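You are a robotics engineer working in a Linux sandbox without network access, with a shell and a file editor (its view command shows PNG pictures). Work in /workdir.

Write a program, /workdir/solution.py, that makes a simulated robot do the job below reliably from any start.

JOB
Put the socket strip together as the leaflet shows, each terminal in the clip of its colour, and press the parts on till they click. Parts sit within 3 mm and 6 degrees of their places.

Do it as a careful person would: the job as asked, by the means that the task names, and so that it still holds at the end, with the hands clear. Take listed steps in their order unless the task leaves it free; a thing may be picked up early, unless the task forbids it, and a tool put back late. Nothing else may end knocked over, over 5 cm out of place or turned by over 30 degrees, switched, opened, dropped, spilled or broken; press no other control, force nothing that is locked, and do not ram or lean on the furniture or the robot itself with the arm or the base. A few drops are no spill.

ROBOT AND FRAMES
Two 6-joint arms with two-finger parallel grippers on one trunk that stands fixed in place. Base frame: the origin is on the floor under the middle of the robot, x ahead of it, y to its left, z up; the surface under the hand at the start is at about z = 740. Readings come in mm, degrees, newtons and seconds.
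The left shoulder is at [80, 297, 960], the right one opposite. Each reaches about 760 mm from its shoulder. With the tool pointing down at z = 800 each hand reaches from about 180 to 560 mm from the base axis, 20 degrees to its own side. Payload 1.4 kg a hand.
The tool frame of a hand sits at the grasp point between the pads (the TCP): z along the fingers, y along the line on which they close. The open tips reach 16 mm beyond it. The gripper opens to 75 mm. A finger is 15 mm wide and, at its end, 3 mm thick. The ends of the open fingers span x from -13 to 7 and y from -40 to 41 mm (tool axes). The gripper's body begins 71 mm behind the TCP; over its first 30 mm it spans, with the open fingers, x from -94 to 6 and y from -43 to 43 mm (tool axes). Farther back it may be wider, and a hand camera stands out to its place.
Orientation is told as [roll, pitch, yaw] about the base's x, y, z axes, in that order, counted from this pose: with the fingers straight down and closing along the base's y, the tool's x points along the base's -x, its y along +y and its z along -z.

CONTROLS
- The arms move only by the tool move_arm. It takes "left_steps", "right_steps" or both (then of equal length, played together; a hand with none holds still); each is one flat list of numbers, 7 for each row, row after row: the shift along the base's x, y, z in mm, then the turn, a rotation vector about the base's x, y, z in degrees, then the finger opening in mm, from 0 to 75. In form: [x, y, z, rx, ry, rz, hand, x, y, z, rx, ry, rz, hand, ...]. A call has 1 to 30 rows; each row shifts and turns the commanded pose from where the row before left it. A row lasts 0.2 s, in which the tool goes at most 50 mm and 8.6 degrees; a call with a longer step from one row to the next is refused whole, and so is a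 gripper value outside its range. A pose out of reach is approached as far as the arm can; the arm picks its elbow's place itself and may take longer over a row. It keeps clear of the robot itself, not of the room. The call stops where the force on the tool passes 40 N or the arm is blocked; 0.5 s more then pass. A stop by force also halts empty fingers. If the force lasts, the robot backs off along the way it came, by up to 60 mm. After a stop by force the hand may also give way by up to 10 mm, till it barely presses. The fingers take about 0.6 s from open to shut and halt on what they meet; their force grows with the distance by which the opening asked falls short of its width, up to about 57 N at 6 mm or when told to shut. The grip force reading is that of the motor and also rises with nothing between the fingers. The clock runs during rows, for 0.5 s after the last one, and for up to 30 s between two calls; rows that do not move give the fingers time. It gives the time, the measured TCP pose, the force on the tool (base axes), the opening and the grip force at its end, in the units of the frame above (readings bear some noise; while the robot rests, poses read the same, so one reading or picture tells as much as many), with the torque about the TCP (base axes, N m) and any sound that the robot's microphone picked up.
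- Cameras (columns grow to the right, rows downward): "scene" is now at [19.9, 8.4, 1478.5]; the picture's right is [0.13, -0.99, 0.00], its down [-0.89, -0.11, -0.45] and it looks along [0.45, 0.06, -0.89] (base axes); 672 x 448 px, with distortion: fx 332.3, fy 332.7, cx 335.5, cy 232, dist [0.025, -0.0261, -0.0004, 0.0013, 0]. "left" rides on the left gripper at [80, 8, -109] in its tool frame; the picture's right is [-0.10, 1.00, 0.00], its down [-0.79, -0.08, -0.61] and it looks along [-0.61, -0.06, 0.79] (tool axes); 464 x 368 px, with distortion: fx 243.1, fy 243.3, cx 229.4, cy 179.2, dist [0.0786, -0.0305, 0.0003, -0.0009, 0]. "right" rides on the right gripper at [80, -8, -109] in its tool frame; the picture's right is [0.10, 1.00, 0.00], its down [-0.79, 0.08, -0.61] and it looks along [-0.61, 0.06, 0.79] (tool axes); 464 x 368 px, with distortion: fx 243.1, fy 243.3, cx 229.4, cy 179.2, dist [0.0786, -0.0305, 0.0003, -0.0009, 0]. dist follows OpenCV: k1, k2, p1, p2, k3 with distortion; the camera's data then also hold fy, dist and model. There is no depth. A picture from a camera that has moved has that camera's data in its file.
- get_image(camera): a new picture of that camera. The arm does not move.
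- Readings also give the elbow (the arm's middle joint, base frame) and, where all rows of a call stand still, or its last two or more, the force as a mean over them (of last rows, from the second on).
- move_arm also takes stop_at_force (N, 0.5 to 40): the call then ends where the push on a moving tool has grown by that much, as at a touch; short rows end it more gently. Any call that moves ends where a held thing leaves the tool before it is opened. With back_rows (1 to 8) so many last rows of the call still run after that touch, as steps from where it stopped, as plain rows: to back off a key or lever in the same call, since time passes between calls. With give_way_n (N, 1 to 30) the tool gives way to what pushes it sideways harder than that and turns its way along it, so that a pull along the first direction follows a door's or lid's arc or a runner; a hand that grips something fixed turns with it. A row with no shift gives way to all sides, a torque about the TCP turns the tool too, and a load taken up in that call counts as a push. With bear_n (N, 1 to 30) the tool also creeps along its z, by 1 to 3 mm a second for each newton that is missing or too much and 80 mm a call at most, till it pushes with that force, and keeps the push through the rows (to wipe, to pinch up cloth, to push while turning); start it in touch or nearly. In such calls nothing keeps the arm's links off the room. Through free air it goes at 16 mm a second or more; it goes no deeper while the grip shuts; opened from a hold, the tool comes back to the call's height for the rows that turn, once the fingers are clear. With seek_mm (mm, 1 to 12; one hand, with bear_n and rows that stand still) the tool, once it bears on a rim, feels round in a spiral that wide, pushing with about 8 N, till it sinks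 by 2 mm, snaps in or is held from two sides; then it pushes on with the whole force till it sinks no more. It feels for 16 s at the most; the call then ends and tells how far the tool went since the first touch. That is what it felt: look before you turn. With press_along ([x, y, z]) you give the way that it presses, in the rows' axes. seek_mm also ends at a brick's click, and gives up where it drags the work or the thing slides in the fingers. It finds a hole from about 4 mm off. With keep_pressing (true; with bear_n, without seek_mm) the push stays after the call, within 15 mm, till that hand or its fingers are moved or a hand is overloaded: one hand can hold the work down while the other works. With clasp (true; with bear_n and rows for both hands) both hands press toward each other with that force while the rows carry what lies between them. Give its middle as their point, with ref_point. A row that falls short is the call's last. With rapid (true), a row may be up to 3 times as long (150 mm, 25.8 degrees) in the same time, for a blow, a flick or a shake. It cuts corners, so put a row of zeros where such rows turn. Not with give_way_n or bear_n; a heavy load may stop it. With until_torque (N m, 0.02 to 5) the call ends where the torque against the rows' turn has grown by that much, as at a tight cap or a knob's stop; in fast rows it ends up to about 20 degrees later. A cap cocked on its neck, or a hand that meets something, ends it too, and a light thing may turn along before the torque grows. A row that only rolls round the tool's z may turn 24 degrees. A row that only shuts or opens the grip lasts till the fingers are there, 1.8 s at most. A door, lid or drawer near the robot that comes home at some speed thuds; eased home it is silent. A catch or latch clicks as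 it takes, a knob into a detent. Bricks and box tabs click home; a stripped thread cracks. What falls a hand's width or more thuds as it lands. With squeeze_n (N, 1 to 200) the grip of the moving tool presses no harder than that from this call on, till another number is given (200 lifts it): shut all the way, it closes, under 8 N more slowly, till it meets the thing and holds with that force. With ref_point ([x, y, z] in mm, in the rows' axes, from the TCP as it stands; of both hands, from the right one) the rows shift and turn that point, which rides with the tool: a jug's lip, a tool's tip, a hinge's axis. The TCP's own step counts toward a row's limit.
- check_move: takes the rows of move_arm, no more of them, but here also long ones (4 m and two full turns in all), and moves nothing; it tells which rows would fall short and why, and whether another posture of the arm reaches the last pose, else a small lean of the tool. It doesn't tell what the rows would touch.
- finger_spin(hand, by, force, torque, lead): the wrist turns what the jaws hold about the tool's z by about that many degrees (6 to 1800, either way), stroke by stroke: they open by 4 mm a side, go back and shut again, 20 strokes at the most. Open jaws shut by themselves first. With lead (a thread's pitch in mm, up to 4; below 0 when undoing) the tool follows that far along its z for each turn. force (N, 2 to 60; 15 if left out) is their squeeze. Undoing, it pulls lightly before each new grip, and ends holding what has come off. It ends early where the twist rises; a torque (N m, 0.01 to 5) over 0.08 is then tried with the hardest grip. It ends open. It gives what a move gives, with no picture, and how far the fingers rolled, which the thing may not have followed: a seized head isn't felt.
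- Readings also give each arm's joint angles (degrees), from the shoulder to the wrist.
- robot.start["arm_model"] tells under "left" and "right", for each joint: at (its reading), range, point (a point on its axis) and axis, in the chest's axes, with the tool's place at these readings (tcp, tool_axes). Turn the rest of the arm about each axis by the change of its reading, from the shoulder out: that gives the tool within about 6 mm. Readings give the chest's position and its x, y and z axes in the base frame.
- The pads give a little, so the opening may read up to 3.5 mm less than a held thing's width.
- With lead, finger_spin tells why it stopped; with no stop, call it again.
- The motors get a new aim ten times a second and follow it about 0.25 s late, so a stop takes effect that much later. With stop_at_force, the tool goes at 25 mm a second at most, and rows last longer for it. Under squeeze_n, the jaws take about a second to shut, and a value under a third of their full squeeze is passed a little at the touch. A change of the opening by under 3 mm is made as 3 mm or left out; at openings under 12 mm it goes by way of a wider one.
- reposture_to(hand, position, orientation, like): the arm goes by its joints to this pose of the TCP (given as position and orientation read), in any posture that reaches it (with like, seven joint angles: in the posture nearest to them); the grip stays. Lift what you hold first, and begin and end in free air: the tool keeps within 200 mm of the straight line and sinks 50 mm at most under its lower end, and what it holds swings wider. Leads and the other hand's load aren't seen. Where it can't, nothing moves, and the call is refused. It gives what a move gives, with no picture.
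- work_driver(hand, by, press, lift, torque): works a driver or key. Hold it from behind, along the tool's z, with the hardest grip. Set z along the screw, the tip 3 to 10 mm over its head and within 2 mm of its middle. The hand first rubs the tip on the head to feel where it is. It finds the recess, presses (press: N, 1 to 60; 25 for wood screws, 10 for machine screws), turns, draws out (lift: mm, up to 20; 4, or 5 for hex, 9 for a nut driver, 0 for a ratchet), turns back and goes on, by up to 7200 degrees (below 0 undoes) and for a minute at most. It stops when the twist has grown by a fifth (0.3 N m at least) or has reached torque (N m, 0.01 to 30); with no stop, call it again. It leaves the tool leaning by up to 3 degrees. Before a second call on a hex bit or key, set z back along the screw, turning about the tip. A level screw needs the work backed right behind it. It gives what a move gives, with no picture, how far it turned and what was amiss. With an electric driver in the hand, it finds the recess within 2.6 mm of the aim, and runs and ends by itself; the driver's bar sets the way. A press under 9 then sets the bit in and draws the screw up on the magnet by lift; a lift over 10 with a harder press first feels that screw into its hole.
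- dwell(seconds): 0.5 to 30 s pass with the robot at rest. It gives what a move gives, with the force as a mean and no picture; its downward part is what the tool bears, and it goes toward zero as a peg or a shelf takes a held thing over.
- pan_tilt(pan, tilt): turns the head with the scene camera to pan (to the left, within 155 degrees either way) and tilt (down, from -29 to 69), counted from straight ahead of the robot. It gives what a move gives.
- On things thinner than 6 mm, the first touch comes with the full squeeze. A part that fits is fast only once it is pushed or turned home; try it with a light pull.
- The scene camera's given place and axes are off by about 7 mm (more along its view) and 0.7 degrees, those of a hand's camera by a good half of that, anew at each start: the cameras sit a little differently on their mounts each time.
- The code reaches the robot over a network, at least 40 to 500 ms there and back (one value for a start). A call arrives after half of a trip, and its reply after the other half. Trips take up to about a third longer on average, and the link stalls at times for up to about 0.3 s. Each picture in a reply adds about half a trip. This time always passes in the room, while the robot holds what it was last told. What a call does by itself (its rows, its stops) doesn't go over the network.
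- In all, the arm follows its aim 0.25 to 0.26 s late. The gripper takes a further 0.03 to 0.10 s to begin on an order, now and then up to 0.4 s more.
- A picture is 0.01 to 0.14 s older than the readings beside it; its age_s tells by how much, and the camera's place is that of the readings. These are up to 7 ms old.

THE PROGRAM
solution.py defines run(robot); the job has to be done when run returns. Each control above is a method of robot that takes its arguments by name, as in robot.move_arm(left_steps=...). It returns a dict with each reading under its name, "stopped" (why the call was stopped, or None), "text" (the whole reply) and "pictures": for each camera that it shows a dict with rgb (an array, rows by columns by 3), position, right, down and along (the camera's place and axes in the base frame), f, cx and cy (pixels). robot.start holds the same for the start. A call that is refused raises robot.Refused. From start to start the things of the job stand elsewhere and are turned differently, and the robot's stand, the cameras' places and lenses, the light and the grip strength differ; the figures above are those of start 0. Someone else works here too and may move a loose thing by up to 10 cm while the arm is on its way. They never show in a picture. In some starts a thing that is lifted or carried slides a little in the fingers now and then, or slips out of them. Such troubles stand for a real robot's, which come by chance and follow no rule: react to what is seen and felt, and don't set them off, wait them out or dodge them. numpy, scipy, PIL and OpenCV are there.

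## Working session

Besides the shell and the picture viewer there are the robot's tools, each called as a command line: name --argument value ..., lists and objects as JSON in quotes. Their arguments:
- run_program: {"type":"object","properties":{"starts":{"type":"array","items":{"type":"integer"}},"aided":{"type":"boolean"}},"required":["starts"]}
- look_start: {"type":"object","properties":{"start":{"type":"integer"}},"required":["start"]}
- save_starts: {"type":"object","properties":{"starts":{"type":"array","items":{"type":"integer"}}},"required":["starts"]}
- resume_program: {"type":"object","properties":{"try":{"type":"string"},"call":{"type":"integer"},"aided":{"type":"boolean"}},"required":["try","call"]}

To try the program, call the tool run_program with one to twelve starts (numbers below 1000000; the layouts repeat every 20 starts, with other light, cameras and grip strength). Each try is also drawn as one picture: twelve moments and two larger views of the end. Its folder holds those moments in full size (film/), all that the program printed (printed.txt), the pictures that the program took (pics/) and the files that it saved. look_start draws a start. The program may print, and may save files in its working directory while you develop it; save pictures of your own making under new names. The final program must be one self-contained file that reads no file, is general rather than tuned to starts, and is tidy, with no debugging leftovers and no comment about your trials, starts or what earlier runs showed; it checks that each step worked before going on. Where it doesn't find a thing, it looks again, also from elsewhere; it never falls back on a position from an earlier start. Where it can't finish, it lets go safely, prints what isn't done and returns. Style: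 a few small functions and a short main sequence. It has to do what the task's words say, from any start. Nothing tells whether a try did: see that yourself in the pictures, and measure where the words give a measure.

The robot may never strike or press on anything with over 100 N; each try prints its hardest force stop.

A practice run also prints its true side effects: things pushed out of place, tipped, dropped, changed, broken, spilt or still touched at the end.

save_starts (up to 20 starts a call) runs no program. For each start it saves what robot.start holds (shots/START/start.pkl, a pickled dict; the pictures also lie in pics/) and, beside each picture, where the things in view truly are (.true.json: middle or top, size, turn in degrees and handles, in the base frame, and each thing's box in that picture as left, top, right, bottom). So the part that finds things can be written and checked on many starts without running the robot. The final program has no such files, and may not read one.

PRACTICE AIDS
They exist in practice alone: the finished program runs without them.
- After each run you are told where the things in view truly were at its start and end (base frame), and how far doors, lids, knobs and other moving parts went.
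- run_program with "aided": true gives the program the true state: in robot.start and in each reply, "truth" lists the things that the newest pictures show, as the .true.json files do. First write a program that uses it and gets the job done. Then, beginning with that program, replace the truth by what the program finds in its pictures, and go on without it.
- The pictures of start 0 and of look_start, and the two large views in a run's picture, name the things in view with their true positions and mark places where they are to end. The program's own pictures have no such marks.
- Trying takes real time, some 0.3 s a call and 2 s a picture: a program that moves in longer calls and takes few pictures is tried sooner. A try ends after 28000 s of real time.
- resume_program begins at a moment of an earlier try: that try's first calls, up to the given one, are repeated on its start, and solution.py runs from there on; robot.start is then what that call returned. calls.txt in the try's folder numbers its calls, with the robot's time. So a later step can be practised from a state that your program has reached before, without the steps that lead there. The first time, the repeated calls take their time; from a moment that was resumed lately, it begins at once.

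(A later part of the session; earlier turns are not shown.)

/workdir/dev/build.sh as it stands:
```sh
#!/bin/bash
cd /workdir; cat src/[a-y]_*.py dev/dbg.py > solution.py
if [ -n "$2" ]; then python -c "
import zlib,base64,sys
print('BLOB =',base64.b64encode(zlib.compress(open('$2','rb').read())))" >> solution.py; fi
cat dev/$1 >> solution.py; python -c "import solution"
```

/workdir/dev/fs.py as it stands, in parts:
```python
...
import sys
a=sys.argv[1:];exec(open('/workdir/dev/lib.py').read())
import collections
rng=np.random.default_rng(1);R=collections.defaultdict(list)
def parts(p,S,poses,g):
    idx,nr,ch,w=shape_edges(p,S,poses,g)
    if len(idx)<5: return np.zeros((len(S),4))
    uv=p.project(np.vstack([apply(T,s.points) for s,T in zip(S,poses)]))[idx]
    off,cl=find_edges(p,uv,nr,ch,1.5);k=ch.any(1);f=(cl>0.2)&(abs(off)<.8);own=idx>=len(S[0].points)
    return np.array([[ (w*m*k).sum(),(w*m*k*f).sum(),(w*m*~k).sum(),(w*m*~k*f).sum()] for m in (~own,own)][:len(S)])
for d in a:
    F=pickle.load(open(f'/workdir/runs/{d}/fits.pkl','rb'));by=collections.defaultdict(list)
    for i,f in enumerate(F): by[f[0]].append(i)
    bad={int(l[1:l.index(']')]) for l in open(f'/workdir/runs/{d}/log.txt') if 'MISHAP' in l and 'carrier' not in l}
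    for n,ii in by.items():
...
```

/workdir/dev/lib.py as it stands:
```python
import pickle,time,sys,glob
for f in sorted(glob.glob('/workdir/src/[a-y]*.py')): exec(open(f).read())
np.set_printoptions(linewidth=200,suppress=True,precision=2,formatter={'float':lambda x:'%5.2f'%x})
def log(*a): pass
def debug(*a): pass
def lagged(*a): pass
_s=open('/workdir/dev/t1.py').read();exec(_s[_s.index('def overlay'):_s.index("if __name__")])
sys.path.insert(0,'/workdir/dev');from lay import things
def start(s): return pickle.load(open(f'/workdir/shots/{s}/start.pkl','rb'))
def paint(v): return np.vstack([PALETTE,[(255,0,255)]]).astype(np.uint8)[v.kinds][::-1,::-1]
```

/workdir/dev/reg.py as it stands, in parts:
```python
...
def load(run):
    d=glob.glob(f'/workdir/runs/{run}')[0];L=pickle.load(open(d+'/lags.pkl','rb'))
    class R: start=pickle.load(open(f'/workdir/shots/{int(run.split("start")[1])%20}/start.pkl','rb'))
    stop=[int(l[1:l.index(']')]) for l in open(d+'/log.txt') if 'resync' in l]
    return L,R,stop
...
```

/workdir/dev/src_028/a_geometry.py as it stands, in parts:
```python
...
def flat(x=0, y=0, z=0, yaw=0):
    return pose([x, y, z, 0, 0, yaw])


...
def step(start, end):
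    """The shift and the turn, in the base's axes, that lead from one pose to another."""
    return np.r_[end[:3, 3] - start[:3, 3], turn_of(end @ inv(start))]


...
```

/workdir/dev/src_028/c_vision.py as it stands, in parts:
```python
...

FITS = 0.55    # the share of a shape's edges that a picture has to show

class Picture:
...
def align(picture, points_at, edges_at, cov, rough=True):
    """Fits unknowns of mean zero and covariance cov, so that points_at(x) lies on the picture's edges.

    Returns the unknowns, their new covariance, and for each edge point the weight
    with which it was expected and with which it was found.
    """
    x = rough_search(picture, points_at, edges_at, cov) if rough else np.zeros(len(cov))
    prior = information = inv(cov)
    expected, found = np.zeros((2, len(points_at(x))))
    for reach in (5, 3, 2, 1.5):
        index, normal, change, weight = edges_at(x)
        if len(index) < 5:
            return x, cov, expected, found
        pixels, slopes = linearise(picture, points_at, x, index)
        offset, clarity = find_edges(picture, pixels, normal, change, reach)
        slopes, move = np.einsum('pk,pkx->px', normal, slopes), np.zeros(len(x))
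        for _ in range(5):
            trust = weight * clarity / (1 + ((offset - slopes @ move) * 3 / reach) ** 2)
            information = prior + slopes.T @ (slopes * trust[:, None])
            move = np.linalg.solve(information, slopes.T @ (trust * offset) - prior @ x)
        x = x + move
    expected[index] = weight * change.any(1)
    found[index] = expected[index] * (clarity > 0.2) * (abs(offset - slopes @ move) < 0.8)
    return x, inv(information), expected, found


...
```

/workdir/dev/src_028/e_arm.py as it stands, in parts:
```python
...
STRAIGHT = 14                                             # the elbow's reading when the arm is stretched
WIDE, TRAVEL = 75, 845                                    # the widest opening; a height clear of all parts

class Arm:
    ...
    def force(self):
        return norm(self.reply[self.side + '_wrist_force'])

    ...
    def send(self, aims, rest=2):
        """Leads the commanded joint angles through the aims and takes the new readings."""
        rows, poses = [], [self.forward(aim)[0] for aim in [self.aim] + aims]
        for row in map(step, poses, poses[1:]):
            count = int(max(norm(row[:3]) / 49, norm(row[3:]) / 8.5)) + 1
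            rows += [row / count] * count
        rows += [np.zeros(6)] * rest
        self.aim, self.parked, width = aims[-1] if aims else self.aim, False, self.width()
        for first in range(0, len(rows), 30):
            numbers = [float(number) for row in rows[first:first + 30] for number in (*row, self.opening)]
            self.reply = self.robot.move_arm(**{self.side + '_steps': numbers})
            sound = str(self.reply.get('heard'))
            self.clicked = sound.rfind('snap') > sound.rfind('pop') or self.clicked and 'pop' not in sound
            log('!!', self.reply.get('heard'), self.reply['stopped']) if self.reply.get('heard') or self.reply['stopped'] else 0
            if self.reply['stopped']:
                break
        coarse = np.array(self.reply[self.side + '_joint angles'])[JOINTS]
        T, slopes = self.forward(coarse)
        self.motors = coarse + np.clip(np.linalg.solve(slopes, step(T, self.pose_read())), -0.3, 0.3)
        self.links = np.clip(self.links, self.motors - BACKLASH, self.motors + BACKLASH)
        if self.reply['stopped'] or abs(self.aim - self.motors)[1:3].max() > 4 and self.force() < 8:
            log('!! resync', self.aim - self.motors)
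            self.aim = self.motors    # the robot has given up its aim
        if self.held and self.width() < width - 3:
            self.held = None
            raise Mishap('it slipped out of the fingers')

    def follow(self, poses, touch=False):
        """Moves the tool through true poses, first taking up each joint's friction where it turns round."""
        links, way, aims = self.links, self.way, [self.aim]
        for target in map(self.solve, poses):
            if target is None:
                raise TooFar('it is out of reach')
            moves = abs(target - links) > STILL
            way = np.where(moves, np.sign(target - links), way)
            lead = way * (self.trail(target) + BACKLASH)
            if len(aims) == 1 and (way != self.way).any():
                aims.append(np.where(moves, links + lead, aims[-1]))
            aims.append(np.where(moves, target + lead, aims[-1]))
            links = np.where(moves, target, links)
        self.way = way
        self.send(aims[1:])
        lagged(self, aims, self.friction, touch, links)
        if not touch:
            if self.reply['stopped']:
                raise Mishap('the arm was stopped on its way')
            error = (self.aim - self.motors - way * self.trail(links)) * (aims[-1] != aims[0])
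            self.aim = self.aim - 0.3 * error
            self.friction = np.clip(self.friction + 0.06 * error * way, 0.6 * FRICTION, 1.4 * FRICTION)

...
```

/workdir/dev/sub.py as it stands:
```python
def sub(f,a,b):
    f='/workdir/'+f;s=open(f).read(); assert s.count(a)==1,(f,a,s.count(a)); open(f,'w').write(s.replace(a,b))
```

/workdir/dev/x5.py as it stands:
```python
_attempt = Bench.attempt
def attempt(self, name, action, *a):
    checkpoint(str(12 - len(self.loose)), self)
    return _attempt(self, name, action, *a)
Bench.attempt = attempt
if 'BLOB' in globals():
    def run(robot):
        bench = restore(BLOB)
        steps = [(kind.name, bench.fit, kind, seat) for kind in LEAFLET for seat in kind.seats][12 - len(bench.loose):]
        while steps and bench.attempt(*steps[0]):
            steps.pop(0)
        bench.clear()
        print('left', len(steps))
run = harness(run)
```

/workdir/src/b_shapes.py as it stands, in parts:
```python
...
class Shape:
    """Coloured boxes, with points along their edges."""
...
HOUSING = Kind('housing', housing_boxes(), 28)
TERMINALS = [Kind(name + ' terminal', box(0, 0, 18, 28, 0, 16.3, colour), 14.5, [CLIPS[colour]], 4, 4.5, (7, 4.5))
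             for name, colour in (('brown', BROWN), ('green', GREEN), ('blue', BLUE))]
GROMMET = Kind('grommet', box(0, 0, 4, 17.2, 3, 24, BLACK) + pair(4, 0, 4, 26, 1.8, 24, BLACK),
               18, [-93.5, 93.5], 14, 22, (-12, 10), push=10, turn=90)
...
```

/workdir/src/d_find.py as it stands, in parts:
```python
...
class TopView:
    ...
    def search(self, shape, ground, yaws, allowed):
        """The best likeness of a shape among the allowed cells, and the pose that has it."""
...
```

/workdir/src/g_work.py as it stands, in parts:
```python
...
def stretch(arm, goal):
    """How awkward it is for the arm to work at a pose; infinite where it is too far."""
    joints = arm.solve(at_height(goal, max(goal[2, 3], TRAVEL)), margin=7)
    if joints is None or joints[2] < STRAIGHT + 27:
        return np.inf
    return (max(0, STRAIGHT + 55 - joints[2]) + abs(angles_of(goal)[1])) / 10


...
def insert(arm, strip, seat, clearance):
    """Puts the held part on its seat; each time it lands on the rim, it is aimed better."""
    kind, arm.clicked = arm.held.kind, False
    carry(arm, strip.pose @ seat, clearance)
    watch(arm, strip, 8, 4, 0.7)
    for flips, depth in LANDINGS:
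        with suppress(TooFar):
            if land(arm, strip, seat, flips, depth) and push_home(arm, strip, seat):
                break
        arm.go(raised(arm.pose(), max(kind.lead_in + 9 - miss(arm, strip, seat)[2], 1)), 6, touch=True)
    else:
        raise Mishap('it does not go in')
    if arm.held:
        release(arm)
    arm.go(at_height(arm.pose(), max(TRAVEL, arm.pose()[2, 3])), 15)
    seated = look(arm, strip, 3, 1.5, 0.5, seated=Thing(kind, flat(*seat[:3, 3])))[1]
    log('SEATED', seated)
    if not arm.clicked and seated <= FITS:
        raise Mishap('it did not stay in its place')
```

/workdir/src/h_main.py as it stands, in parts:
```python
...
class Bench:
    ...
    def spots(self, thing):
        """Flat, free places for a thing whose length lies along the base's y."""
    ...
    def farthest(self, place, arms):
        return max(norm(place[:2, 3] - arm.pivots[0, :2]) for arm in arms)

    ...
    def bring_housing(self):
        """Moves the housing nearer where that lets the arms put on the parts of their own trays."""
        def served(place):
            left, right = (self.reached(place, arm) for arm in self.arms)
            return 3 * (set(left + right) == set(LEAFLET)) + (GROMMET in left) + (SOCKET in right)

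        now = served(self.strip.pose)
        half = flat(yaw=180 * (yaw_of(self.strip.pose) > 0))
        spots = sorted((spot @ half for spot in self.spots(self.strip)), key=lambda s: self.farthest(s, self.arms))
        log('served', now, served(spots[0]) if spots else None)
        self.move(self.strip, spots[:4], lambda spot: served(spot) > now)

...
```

```bash
cd /workdir && cat > dev/fs2.py <<'E'
import sys,re
a=sys.argv[1:];exec(open('/workdir/dev/lib.py').read())
import collections
s=open('/workdir/dev/fs.py').read();exec(s[s.index('def parts'):s.index('for d in a')])
R=collections.defaultdict(list)
for d in a:
    F=pickle.load(open(f'/workdir/runs/{d}/fits.pkl','rb'));by=collections.defaultdict(list);tag={};kind=None
    for i,f in enumerate(F): by[f[0]].append(i)
    for l in open(f'/workdir/runs/{d}/log.txt'):
        n=int(l[1:l.index(']')])
        if '===' in l: kind=l.split()[3];kind='terminal' if 'terminal' in l else kind
        for t in ('LAND','HOME','SEATED','MISHAP'):
            if t in l: tag[n]=(kind,t)
        if re.search(r' fit \d',l): tag.setdefault(n,(kind,'watch'))
    for n,ii in by.items():
        n,name,dd,mask,boxes,poses,g=F[ii[-1]]
        if len(boxes)<2 or tag[n][1]=='MISHAP': continue
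        p=Picture(dd);p.mask=mask;S=[Shape(b) for b in boxes];P=parts(p,S,poses,g)
        R[tag[n]].append(P)
        if tag[n]==('terminal','SEATED') or tag[n]==('grommet','SEATED'):
            for seat in GROMMET.seats:
                if tag[n][0]=='terminal':
                    P=parts(p,[S[0],GROMMET.shape],[poses[0],poses[0]@seat],g)
                    if P[1,0]>12: R['grommet','absent'].append(P)
                elif norm(step(poses[0]@seat,poses[1])[:3])<5: R['grommet','raised4'].append(parts(p,S,[poses[0],poses[1]@flat(z=4)],g))
for k in sorted(R):
    A=np.array(R[k]);print(str(k).ljust(24),'%3d'%len(A),end='')
    for j in (0,1):
        ek,fk,eu,fu=A[:,j].T
        for u in (0,.5): print(np.percentile((fk+u*fu)/(ek+u*eu+3),[0,10,50] if k[1] not in('absent','raised4') else [50,90,100]),end='')
        print('%4d'%np.min(ek),end=' | ')
    print()
E
python dev/fs2.py 029_start{11,12,18,2,8,9} 028_start{4,6} 024_start7 025_start3; python - <<'E'
import pickle,glob,numpy as np,collections
np.set_printoptions(precision=2,suppress=True,linewidth=200)
R=collections.defaultdict(list)
for f in glob.glob('/tmp/fs_*.pkl'):
    for k,v in pickle.load(open(f,'rb')).items(): R[(k[0].split()[-1],k[1])]+=v
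for k in sorted(R):
    ek,fk,eu,fu=np.array(R[k]).T;q=[0,3,10,50] if k[1]=='true' else [50,90,97,100]
    print(str(k).ljust(24),len(ek),np.percentile((fk+fu/2)/(ek+eu/2+3),q))
E
```

```text
('carrier', 'HOME')        8[ 0.69  0.73  0.77][ 0.55  0.59  0.68] 128 | [ 0.46  0.51  0.65][ 0.55  0.55  0.63] 168 | 
('carrier', 'LAND')       16[ 0.62  0.66  0.75][ 0.55  0.59  0.68] 129 | [ 0.45  0.54  0.67][ 0.50  0.55  0.63] 169 | 
('carrier', 'SEATED')      8[ 0.73  0.81  0.88][ 0.62  0.68  0.75] 104 | [ 0.64  0.68  0.73][ 0.69  0.72  0.78] 165 | 
('carrier', 'watch')      24[ 0.73  0.82  0.86][ 0.68  0.73  0.78] 151 | [ 0.48  0.49  0.65][ 0.47  0.53  0.61] 170 | 
('cover', 'HOME')          9[ 0.38  0.40  0.78][ 0.31  0.42  0.47]  49 | [ 0.77  0.83  0.91][ 0.76  0.84  0.90]  65 | 
('cover', 'LAND')         33[ 0.09  0.49  0.75][ 0.11  0.41  0.71]  48 | [ 0.81  0.87  0.93][ 0.80  0.87  0.91]  78 | 
('cover', 'SEATED')        8[ 0.37  0.43  0.87][ 0.47  0.50  0.69]  60 | [ 0.97  0.97  0.97][ 0.92  0.93  0.96] 106 | 
('cover', 'watch')        45[ 0.57  0.69  0.81][ 0.49  0.68  0.77]  89 | [ 0.86  0.89  0.93][ 0.83  0.86  0.89] 113 | 
('grommet', 'HOME')       20[ 0.71  0.79  0.83][ 0.68  0.74  0.80] 118 | [ 0.50  0.72  0.84][ 0.53  0.70  0.81]  15 | 
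('grommet', 'LAND')       95[ 0.75  0.78  0.86][ 0.71  0.74  0.81] 129 | [ 0.73  0.81  0.87][ 0.70  0.76  0.81]  15 | 
('grommet', 'SEATED')     19[ 0.80  0.83  0.90][ 0.73  0.75  0.83]  28 | [ 0.70  0.76  0.87][ 0.69  0.72  0.85]  18 | 
('grommet', 'absent')     40[ 0.92  0.95  0.97][ 0.80  0.84  0.85] 143 | [ 0.11  0.18  0.33][ 0.14  0.23  0.31]  37 | 
('grommet', 'raised4')    19[ 0.89  0.95  0.97][ 0.83  0.90  0.92]  25 | [ 0.67  0.76  0.79][ 0.64  0.72  0.74]  19 | 
('grommet', 'watch')     118[ 0.74  0.80  0.89][ 0.70  0.73  0.82] 131 | [ 0.75  0.80  0.87][ 0.70  0.76  0.82]  20 | 
('rocker', 'HOME')        16[ 0.70  0.73  0.81][ 0.71  0.72  0.79] 157 | [ 0.00  0.56  0.68][ 0.55  0.58  0.71]   0 | 
('rocker', 'LAND')        93[ 0.68  0.73  0.82][ 0.68  0.72  0.80] 156 | [ 0.11  0.45  0.76][ 0.29  0.45  0.75]   2 | 
('rocker', 'SEATED')      16[ 0.65  0.70  0.86][ 0.67  0.70  0.83] 184 | [ 0.56  0.60  0.82][ 0.60  0.61  0.75]  26 | 
('rocker', 'watch')      111[ 0.58  0.71  0.85][ 0.54  0.69  0.83] 170 | [ 0.49  0.63  0.81][ 0.45  0.59  0.76]  22 | 
('socket', 'HOME')        16[ 0.68  0.70  0.77][ 0.66  0.68  0.73]  62 | [ 0.78  0.88  0.93][ 0.80  0.88  0.93]  32 | 
('socket', 'LAND')        36[ 0.55  0.70  0.81][ 0.56  0.70  0.80]  73 | [ 0.68  0.89  0.94][ 0.73  0.83  0.92]  45 | 
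('socket', 'SEATED')      16[ 0.46  0.72  0.81][ 0.46  0.73  0.80]  80 | [ 0.94  0.94  0.96][ 0.88  0.95  0.96]  78 | 
('socket', 'watch')       54[ 0.64  0.78  0.84][ 0.64  0.78  0.83]  73 | [ 0.69  0.83  0.88][ 0.70  0.75  0.79]  38 | 
('switch', 'HOME')         8[ 0.74  0.79  0.85][ 0.76  0.79  0.84] 120 | [ 0.59  0.61  0.73][ 0.54  0.57  0.73]  78 | 
('switch', 'LAND')        16[ 0.78  0.79  0.84][ 0.79  0.80  0.85] 117 | [ 0.58  0.64  0.74][ 0.50  0.59  0.68]  85 | 
('switch', 'SEATED')       8[ 0.77  0.85  0.93][ 0.78  0.86  0.93] 155 | [ 0.65  0.67  0.80][ 0.59  0.62  0.81] 115 | 
('switch', 'watch')       24[ 0.76  0.78  0.89][ 0.76  0.79  0.89]  87 | [ 0.63  0.67  0.77][ 0.55  0.56  0.63]  97 | 
('terminal', 'HOME')      30[ 0.68  0.72  0.83][ 0.66  0.70  0.76] 115 | [ 0.50  0.58  0.75][ 0.44  0.59  0.78]   9 | 
('terminal', 'LAND')      73[ 0.67  0.76  0.84][ 0.65  0.72  0.76] 123 | [ 0.00  0.50  0.75][ 0.28  0.56  0.73]   9 | 
('terminal', 'SEATED')    30[ 0.88  0.94  0.97][ 0.80  0.83  0.88] 139 | [ 0.81  0.81  0.85][ 0.72  0.85  0.90]  16 | 
('terminal', 'watch')    103[ 0.74  0.83  0.91][ 0.67  0.73  0.83] 128 | [ 0.40  0.65  0.78][ 0.38  0.64  0.73]  12 | 
('carrier', 'false')     53 [0.33 0.55 0.66 0.7 ]
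('carrier', 'true')      72 [0.01 0.55 0.61 0.77]
('cover', 'false')       31 [0.53 0.81 0.84 0.85]
('cover', 'true')        42 [0.85 0.87 0.89 0.95]
('grommet', 'false')     31 [0.   0.23 0.24 0.29]
('grommet', 'true')      57 [0.79 0.8  0.82 0.87]
('housing', 'false')     214 [0.22 0.5  0.61 0.75]
('housing', 'true')      270 [0.31 0.66 0.71 0.8 ]
('rocker', 'false')      19 [0.29 0.66 0.92 0.92]
('rocker', 'true')       51 [0.8  0.81 0.84 0.92]
('socket', 'false')      40 [0.29 0.46 0.54 0.6 ]
('socket', 'true')       58 [0.75 0.76 0.81 0.84]
('switch', 'false')      18 [0.24 0.36 0.44 0.5 ]
('switch', 'true')       28 [0.67 0.67 0.69 0.75]
('terminal', 'false')    41 [0.22 0.4  0.52 0.56]
('terminal', 'true')     82 [0.7  0.75 0.79 0.88]
```

```bash
cd /workdir && for s in 11 12 18 2 8 9; do python dev/ld.py 029_start$s | grep -A4 "fit grommet" | grep HOME | cut -c1-130; done; grep -h "out of reach" -c runs/029_start*/calls.txt; python - <<'E'
import pickle,glob
for d in sorted(glob.glob('/workdir/runs/02[4-9]*')):
    try: C=pickle.load(open(d+'/calls.pkl','rb'))
    except Exception: continue
    for n,name,kw,o in C:
        for l in o['text'].split('\n'):
            if 'reach' in l or 'short' in l: print(d[-11:],n,o['left_position'],o['right_position'],l[:200])
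print(C[10][3].keys())
E
```

```text
137 HOME                                est [ -0.5  -1.7   1.6   0.9]       T[ -0.1   0.8   0.0] yaw 1 tilt 1 | 65 0.85 0.87
166 HOME                                est [  0.2  -2.0   1.1  -1.3]       T[ -0.3  -0.4   0.0] yaw -1 tilt 1 | 80 0.89 0.84
124 HOME                                est [ -0.6  -1.9   1.2   0.7]       T[ -0.5  -0.3   0.0] yaw 1 tilt 0 | 65 0.89 0.84
153 HOME                                est [  0.6  -1.1   0.6  -0.8]       T[  0.3   0.8   0.0] yaw 0 tilt 0 | 80 0.92 0.88
160 HOME                                est [ -0.5  -2.2   1.5   0.9]       T[  0.5  -0.4   0.0] yaw 0 tilt 0 | 71 0.87 0.74
189 HOME                                est [  0.2  -1.6   1.0  -0.6]       T[ -0.5   0.4   0.0] yaw 0 tilt 1 | 86 0.84 0.73
152 HOME                                est [ -0.1  -2.2   1.9   0.7]       T[  0.5  -1.0   0.0] yaw 1 tilt 0 | 79 0.82 0.84
193 HOME                                est [  0.2  -1.5   1.2  -1.0]       T[  0.5  -0.4   0.0] yaw 1 tilt 0 | 104 0.81 0.86
143 HOME                                est [ -0.4  -2.6   1.8   1.6]       T[  0.5  -1.0   0.0] yaw 2 tilt 0 | 67 0.83 0.82
172 HOME                                est [  0.6  -1.0   0.9  -0.6]       T[ -0.5  -0.4   0.0] yaw 1 tilt 0 | 82 0.79 0.50
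192 HOME                                est [ -0.2  -1.6   2.5   2.1]       T[  0.4   0.8   1.0] yaw 2 tilt 1 | 76 0.81 0.86
225 HOME                                est [  0.1  -2.1   3.5  -3.0]       T[ -0.2   1.1   5.0] yaw -2 tilt 1 | 93 0.78 0.85
0
0
0
0
0
0
/029_start9 189 [289.3, 177.0, 782.4] [240.7, -476.0, 949.6] left hand out of reach, approached as far as the arm can: row 1 (row 1: the arm would meet the robot's body; short by 4.0 mm and 1.0 degrees)
/029_start9 222 [294.0, -22.2, 786.0] [240.7, -476.0, 949.6] left hand out of reach, approached as far as the arm can: row 1 (row 1: the arm would meet the robot's body; short by 12.0 mm and 2.0 degrees)
dict_keys(['stopped', 'text', 'time', 'left_position', 'left_orientation', 'left_wrist_force', 'left_mean force', 'left_wrist_torque', 'left_gripper_width', 'left_finger_force', 'left_joint angles', 'left_elbow', 'right_position', 'right_orientation', 'right_wrist_force', 'right_mean force', 'right_wrist_torque', 'right_gripper_width', 'right_finger_force', 'right_joint angles', 'right_elbow', "left joints allow a turn about the tool's z of", 'chest position', 'chest axes', 'head pan, tilt', 'truth'])
```

```bash
cd /workdir && python - <<'E'
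exec(open('dev/sub.py').read())
sub('src/c_vision.py','FITS = 0.55 ','FITS = 0.48 ')
sub('src/c_vision.py','expected[index] = weight * change.any(1)','expected[index] = weight * np.where(change.any(1), 1, 0.5)')
sub('src/c_vision.py','(clarity > 0.2)','(clarity > 0.2)')
sub('src/e_arm.py','''        if self.reply['stopped'] or abs(self.aim - self.motors)[1:3].max() > 4 and self.force() < 8:
''','''        adrift = abs(self.aim - self.motors)[1:3].max() > 4 and self.force() < 8
        if adrift or self.reply['stopped'] or 'out of reach' in self.reply['text']:
''')
sub('src/e_arm.py','''            self.aim = self.aim - 0.3 * error
''','''            self.aim = self.aim - error + 0.7 * np.clip(error, -1, 1)
''')
sub('src/g_work.py','''    if joints is None or joints[2] < STRAIGHT + 27:
''','''    if joints is None or joints[2] < STRAIGHT + 27 or (goal @ arm.mount)[0, 3] < CHEST:
''')
sub('src/e_arm.py','''WIDE, TRAVEL''','''CHEST = 200                                               # a hand's camera stays ahead of this x
WIDE, TRAVEL''')
sub('src/g_work.py','if not arm.clicked and seated <= FITS:','if not arm.clicked and seated < 0.4:')
sub('src/h_main.py','''        spots = sorted((spot @ half for spot in self.spots(self.strip)), key=lambda s: self.farthest(s, self.arms))
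''','''        spots = [spot @ half for spot in self.spots(self.strip) if spot[0, 3] > CHEST + 130]
        spots.sort(key=lambda spot: self.farthest(spot, self.arms))
''')
E
timeout 550 python dev/plan.py 0 9 14 11 2 5 2>&1 | cut -c1-400
```

```text
0 (4, 5) MOVE housi l [400 121]>[337  80] -15 bro:l15/3 gre:l15/6F blu:l15/3 gro:l15/3 gro:l15/3 car:l15/3 soc:l15/4 soc:r15/3 swi:r15/3 roc:r15/3 roc:r15/3 cov:r15/3 14s
9 (4, 5) MOVE housi l [441 126]>[337 102] -15 bro:l15/3 gre:l15/6F blu:l15/6F gro:l15/3 gro:l15/3 car:l15/3 soc:l15/3 soc:r15/3 swi:r15/4 roc:l15/3 roc:r15/3 cov:r15/4 11s
14 (5, 5) bro:l15/3 gre:l15/6F blu:l15/3 gro:l15/3 gro:l15/3 car:l15/3 soc:r20/5 soc:r15/3 swi:r15/3 roc:r15/3 roc:r15/3 cov:r15/3 10s
11 (4, 4) bro:l15/4 gre:l15/5 blu:l15/5 gro:l15/3 gro:l20/5 (4, 4) MOVE carri l [611 456]>[420 185] -35 car:l15/5 (4, 4) MOVE socke r [540 -28]>[472 -17] -25 soc:l20/7 (4, 4) MOVE socke r [ 543 -187]>[472 -17] -15 soc:l25/8 (4, 4) MOVE switc r [ 542 -107]>[472 -17] -25 swi:l20/7 roc:l25/9 (4, 4) MOVE rocke r [ 463 -149]>[465 -10] -15 roc:l20/7 (4, 4) MOVE cover r [616 -97]>[420 147] -35 cov:l15/5 
2 (0, 5) MOVE housi l [464  19]>[367  -2] -15 bro:l15/3 gre:l15/6F blu:l15/3 gro:l15/3 gro:l15/5 car:l15/7F soc:r15/3 soc:r15/3 swi:r15/3 roc:r15/3 roc:r15/3 cov:r15/5 12s
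5 (4, 5) MOVE housi l [431  -7]>[337  -2] -15 bro:l15/3 gre:l15/3 blu:l15/3 gro:l15/3 gro:l15/4 car:l15/3 soc:r15/3 soc:r15/6F swi:r15/3 roc:r15/3 roc:r15/6F cov:r15/3 13s
```

```bash
cd /workdir && bash dev/build.sh x5.py
```

```text
(no output)
```

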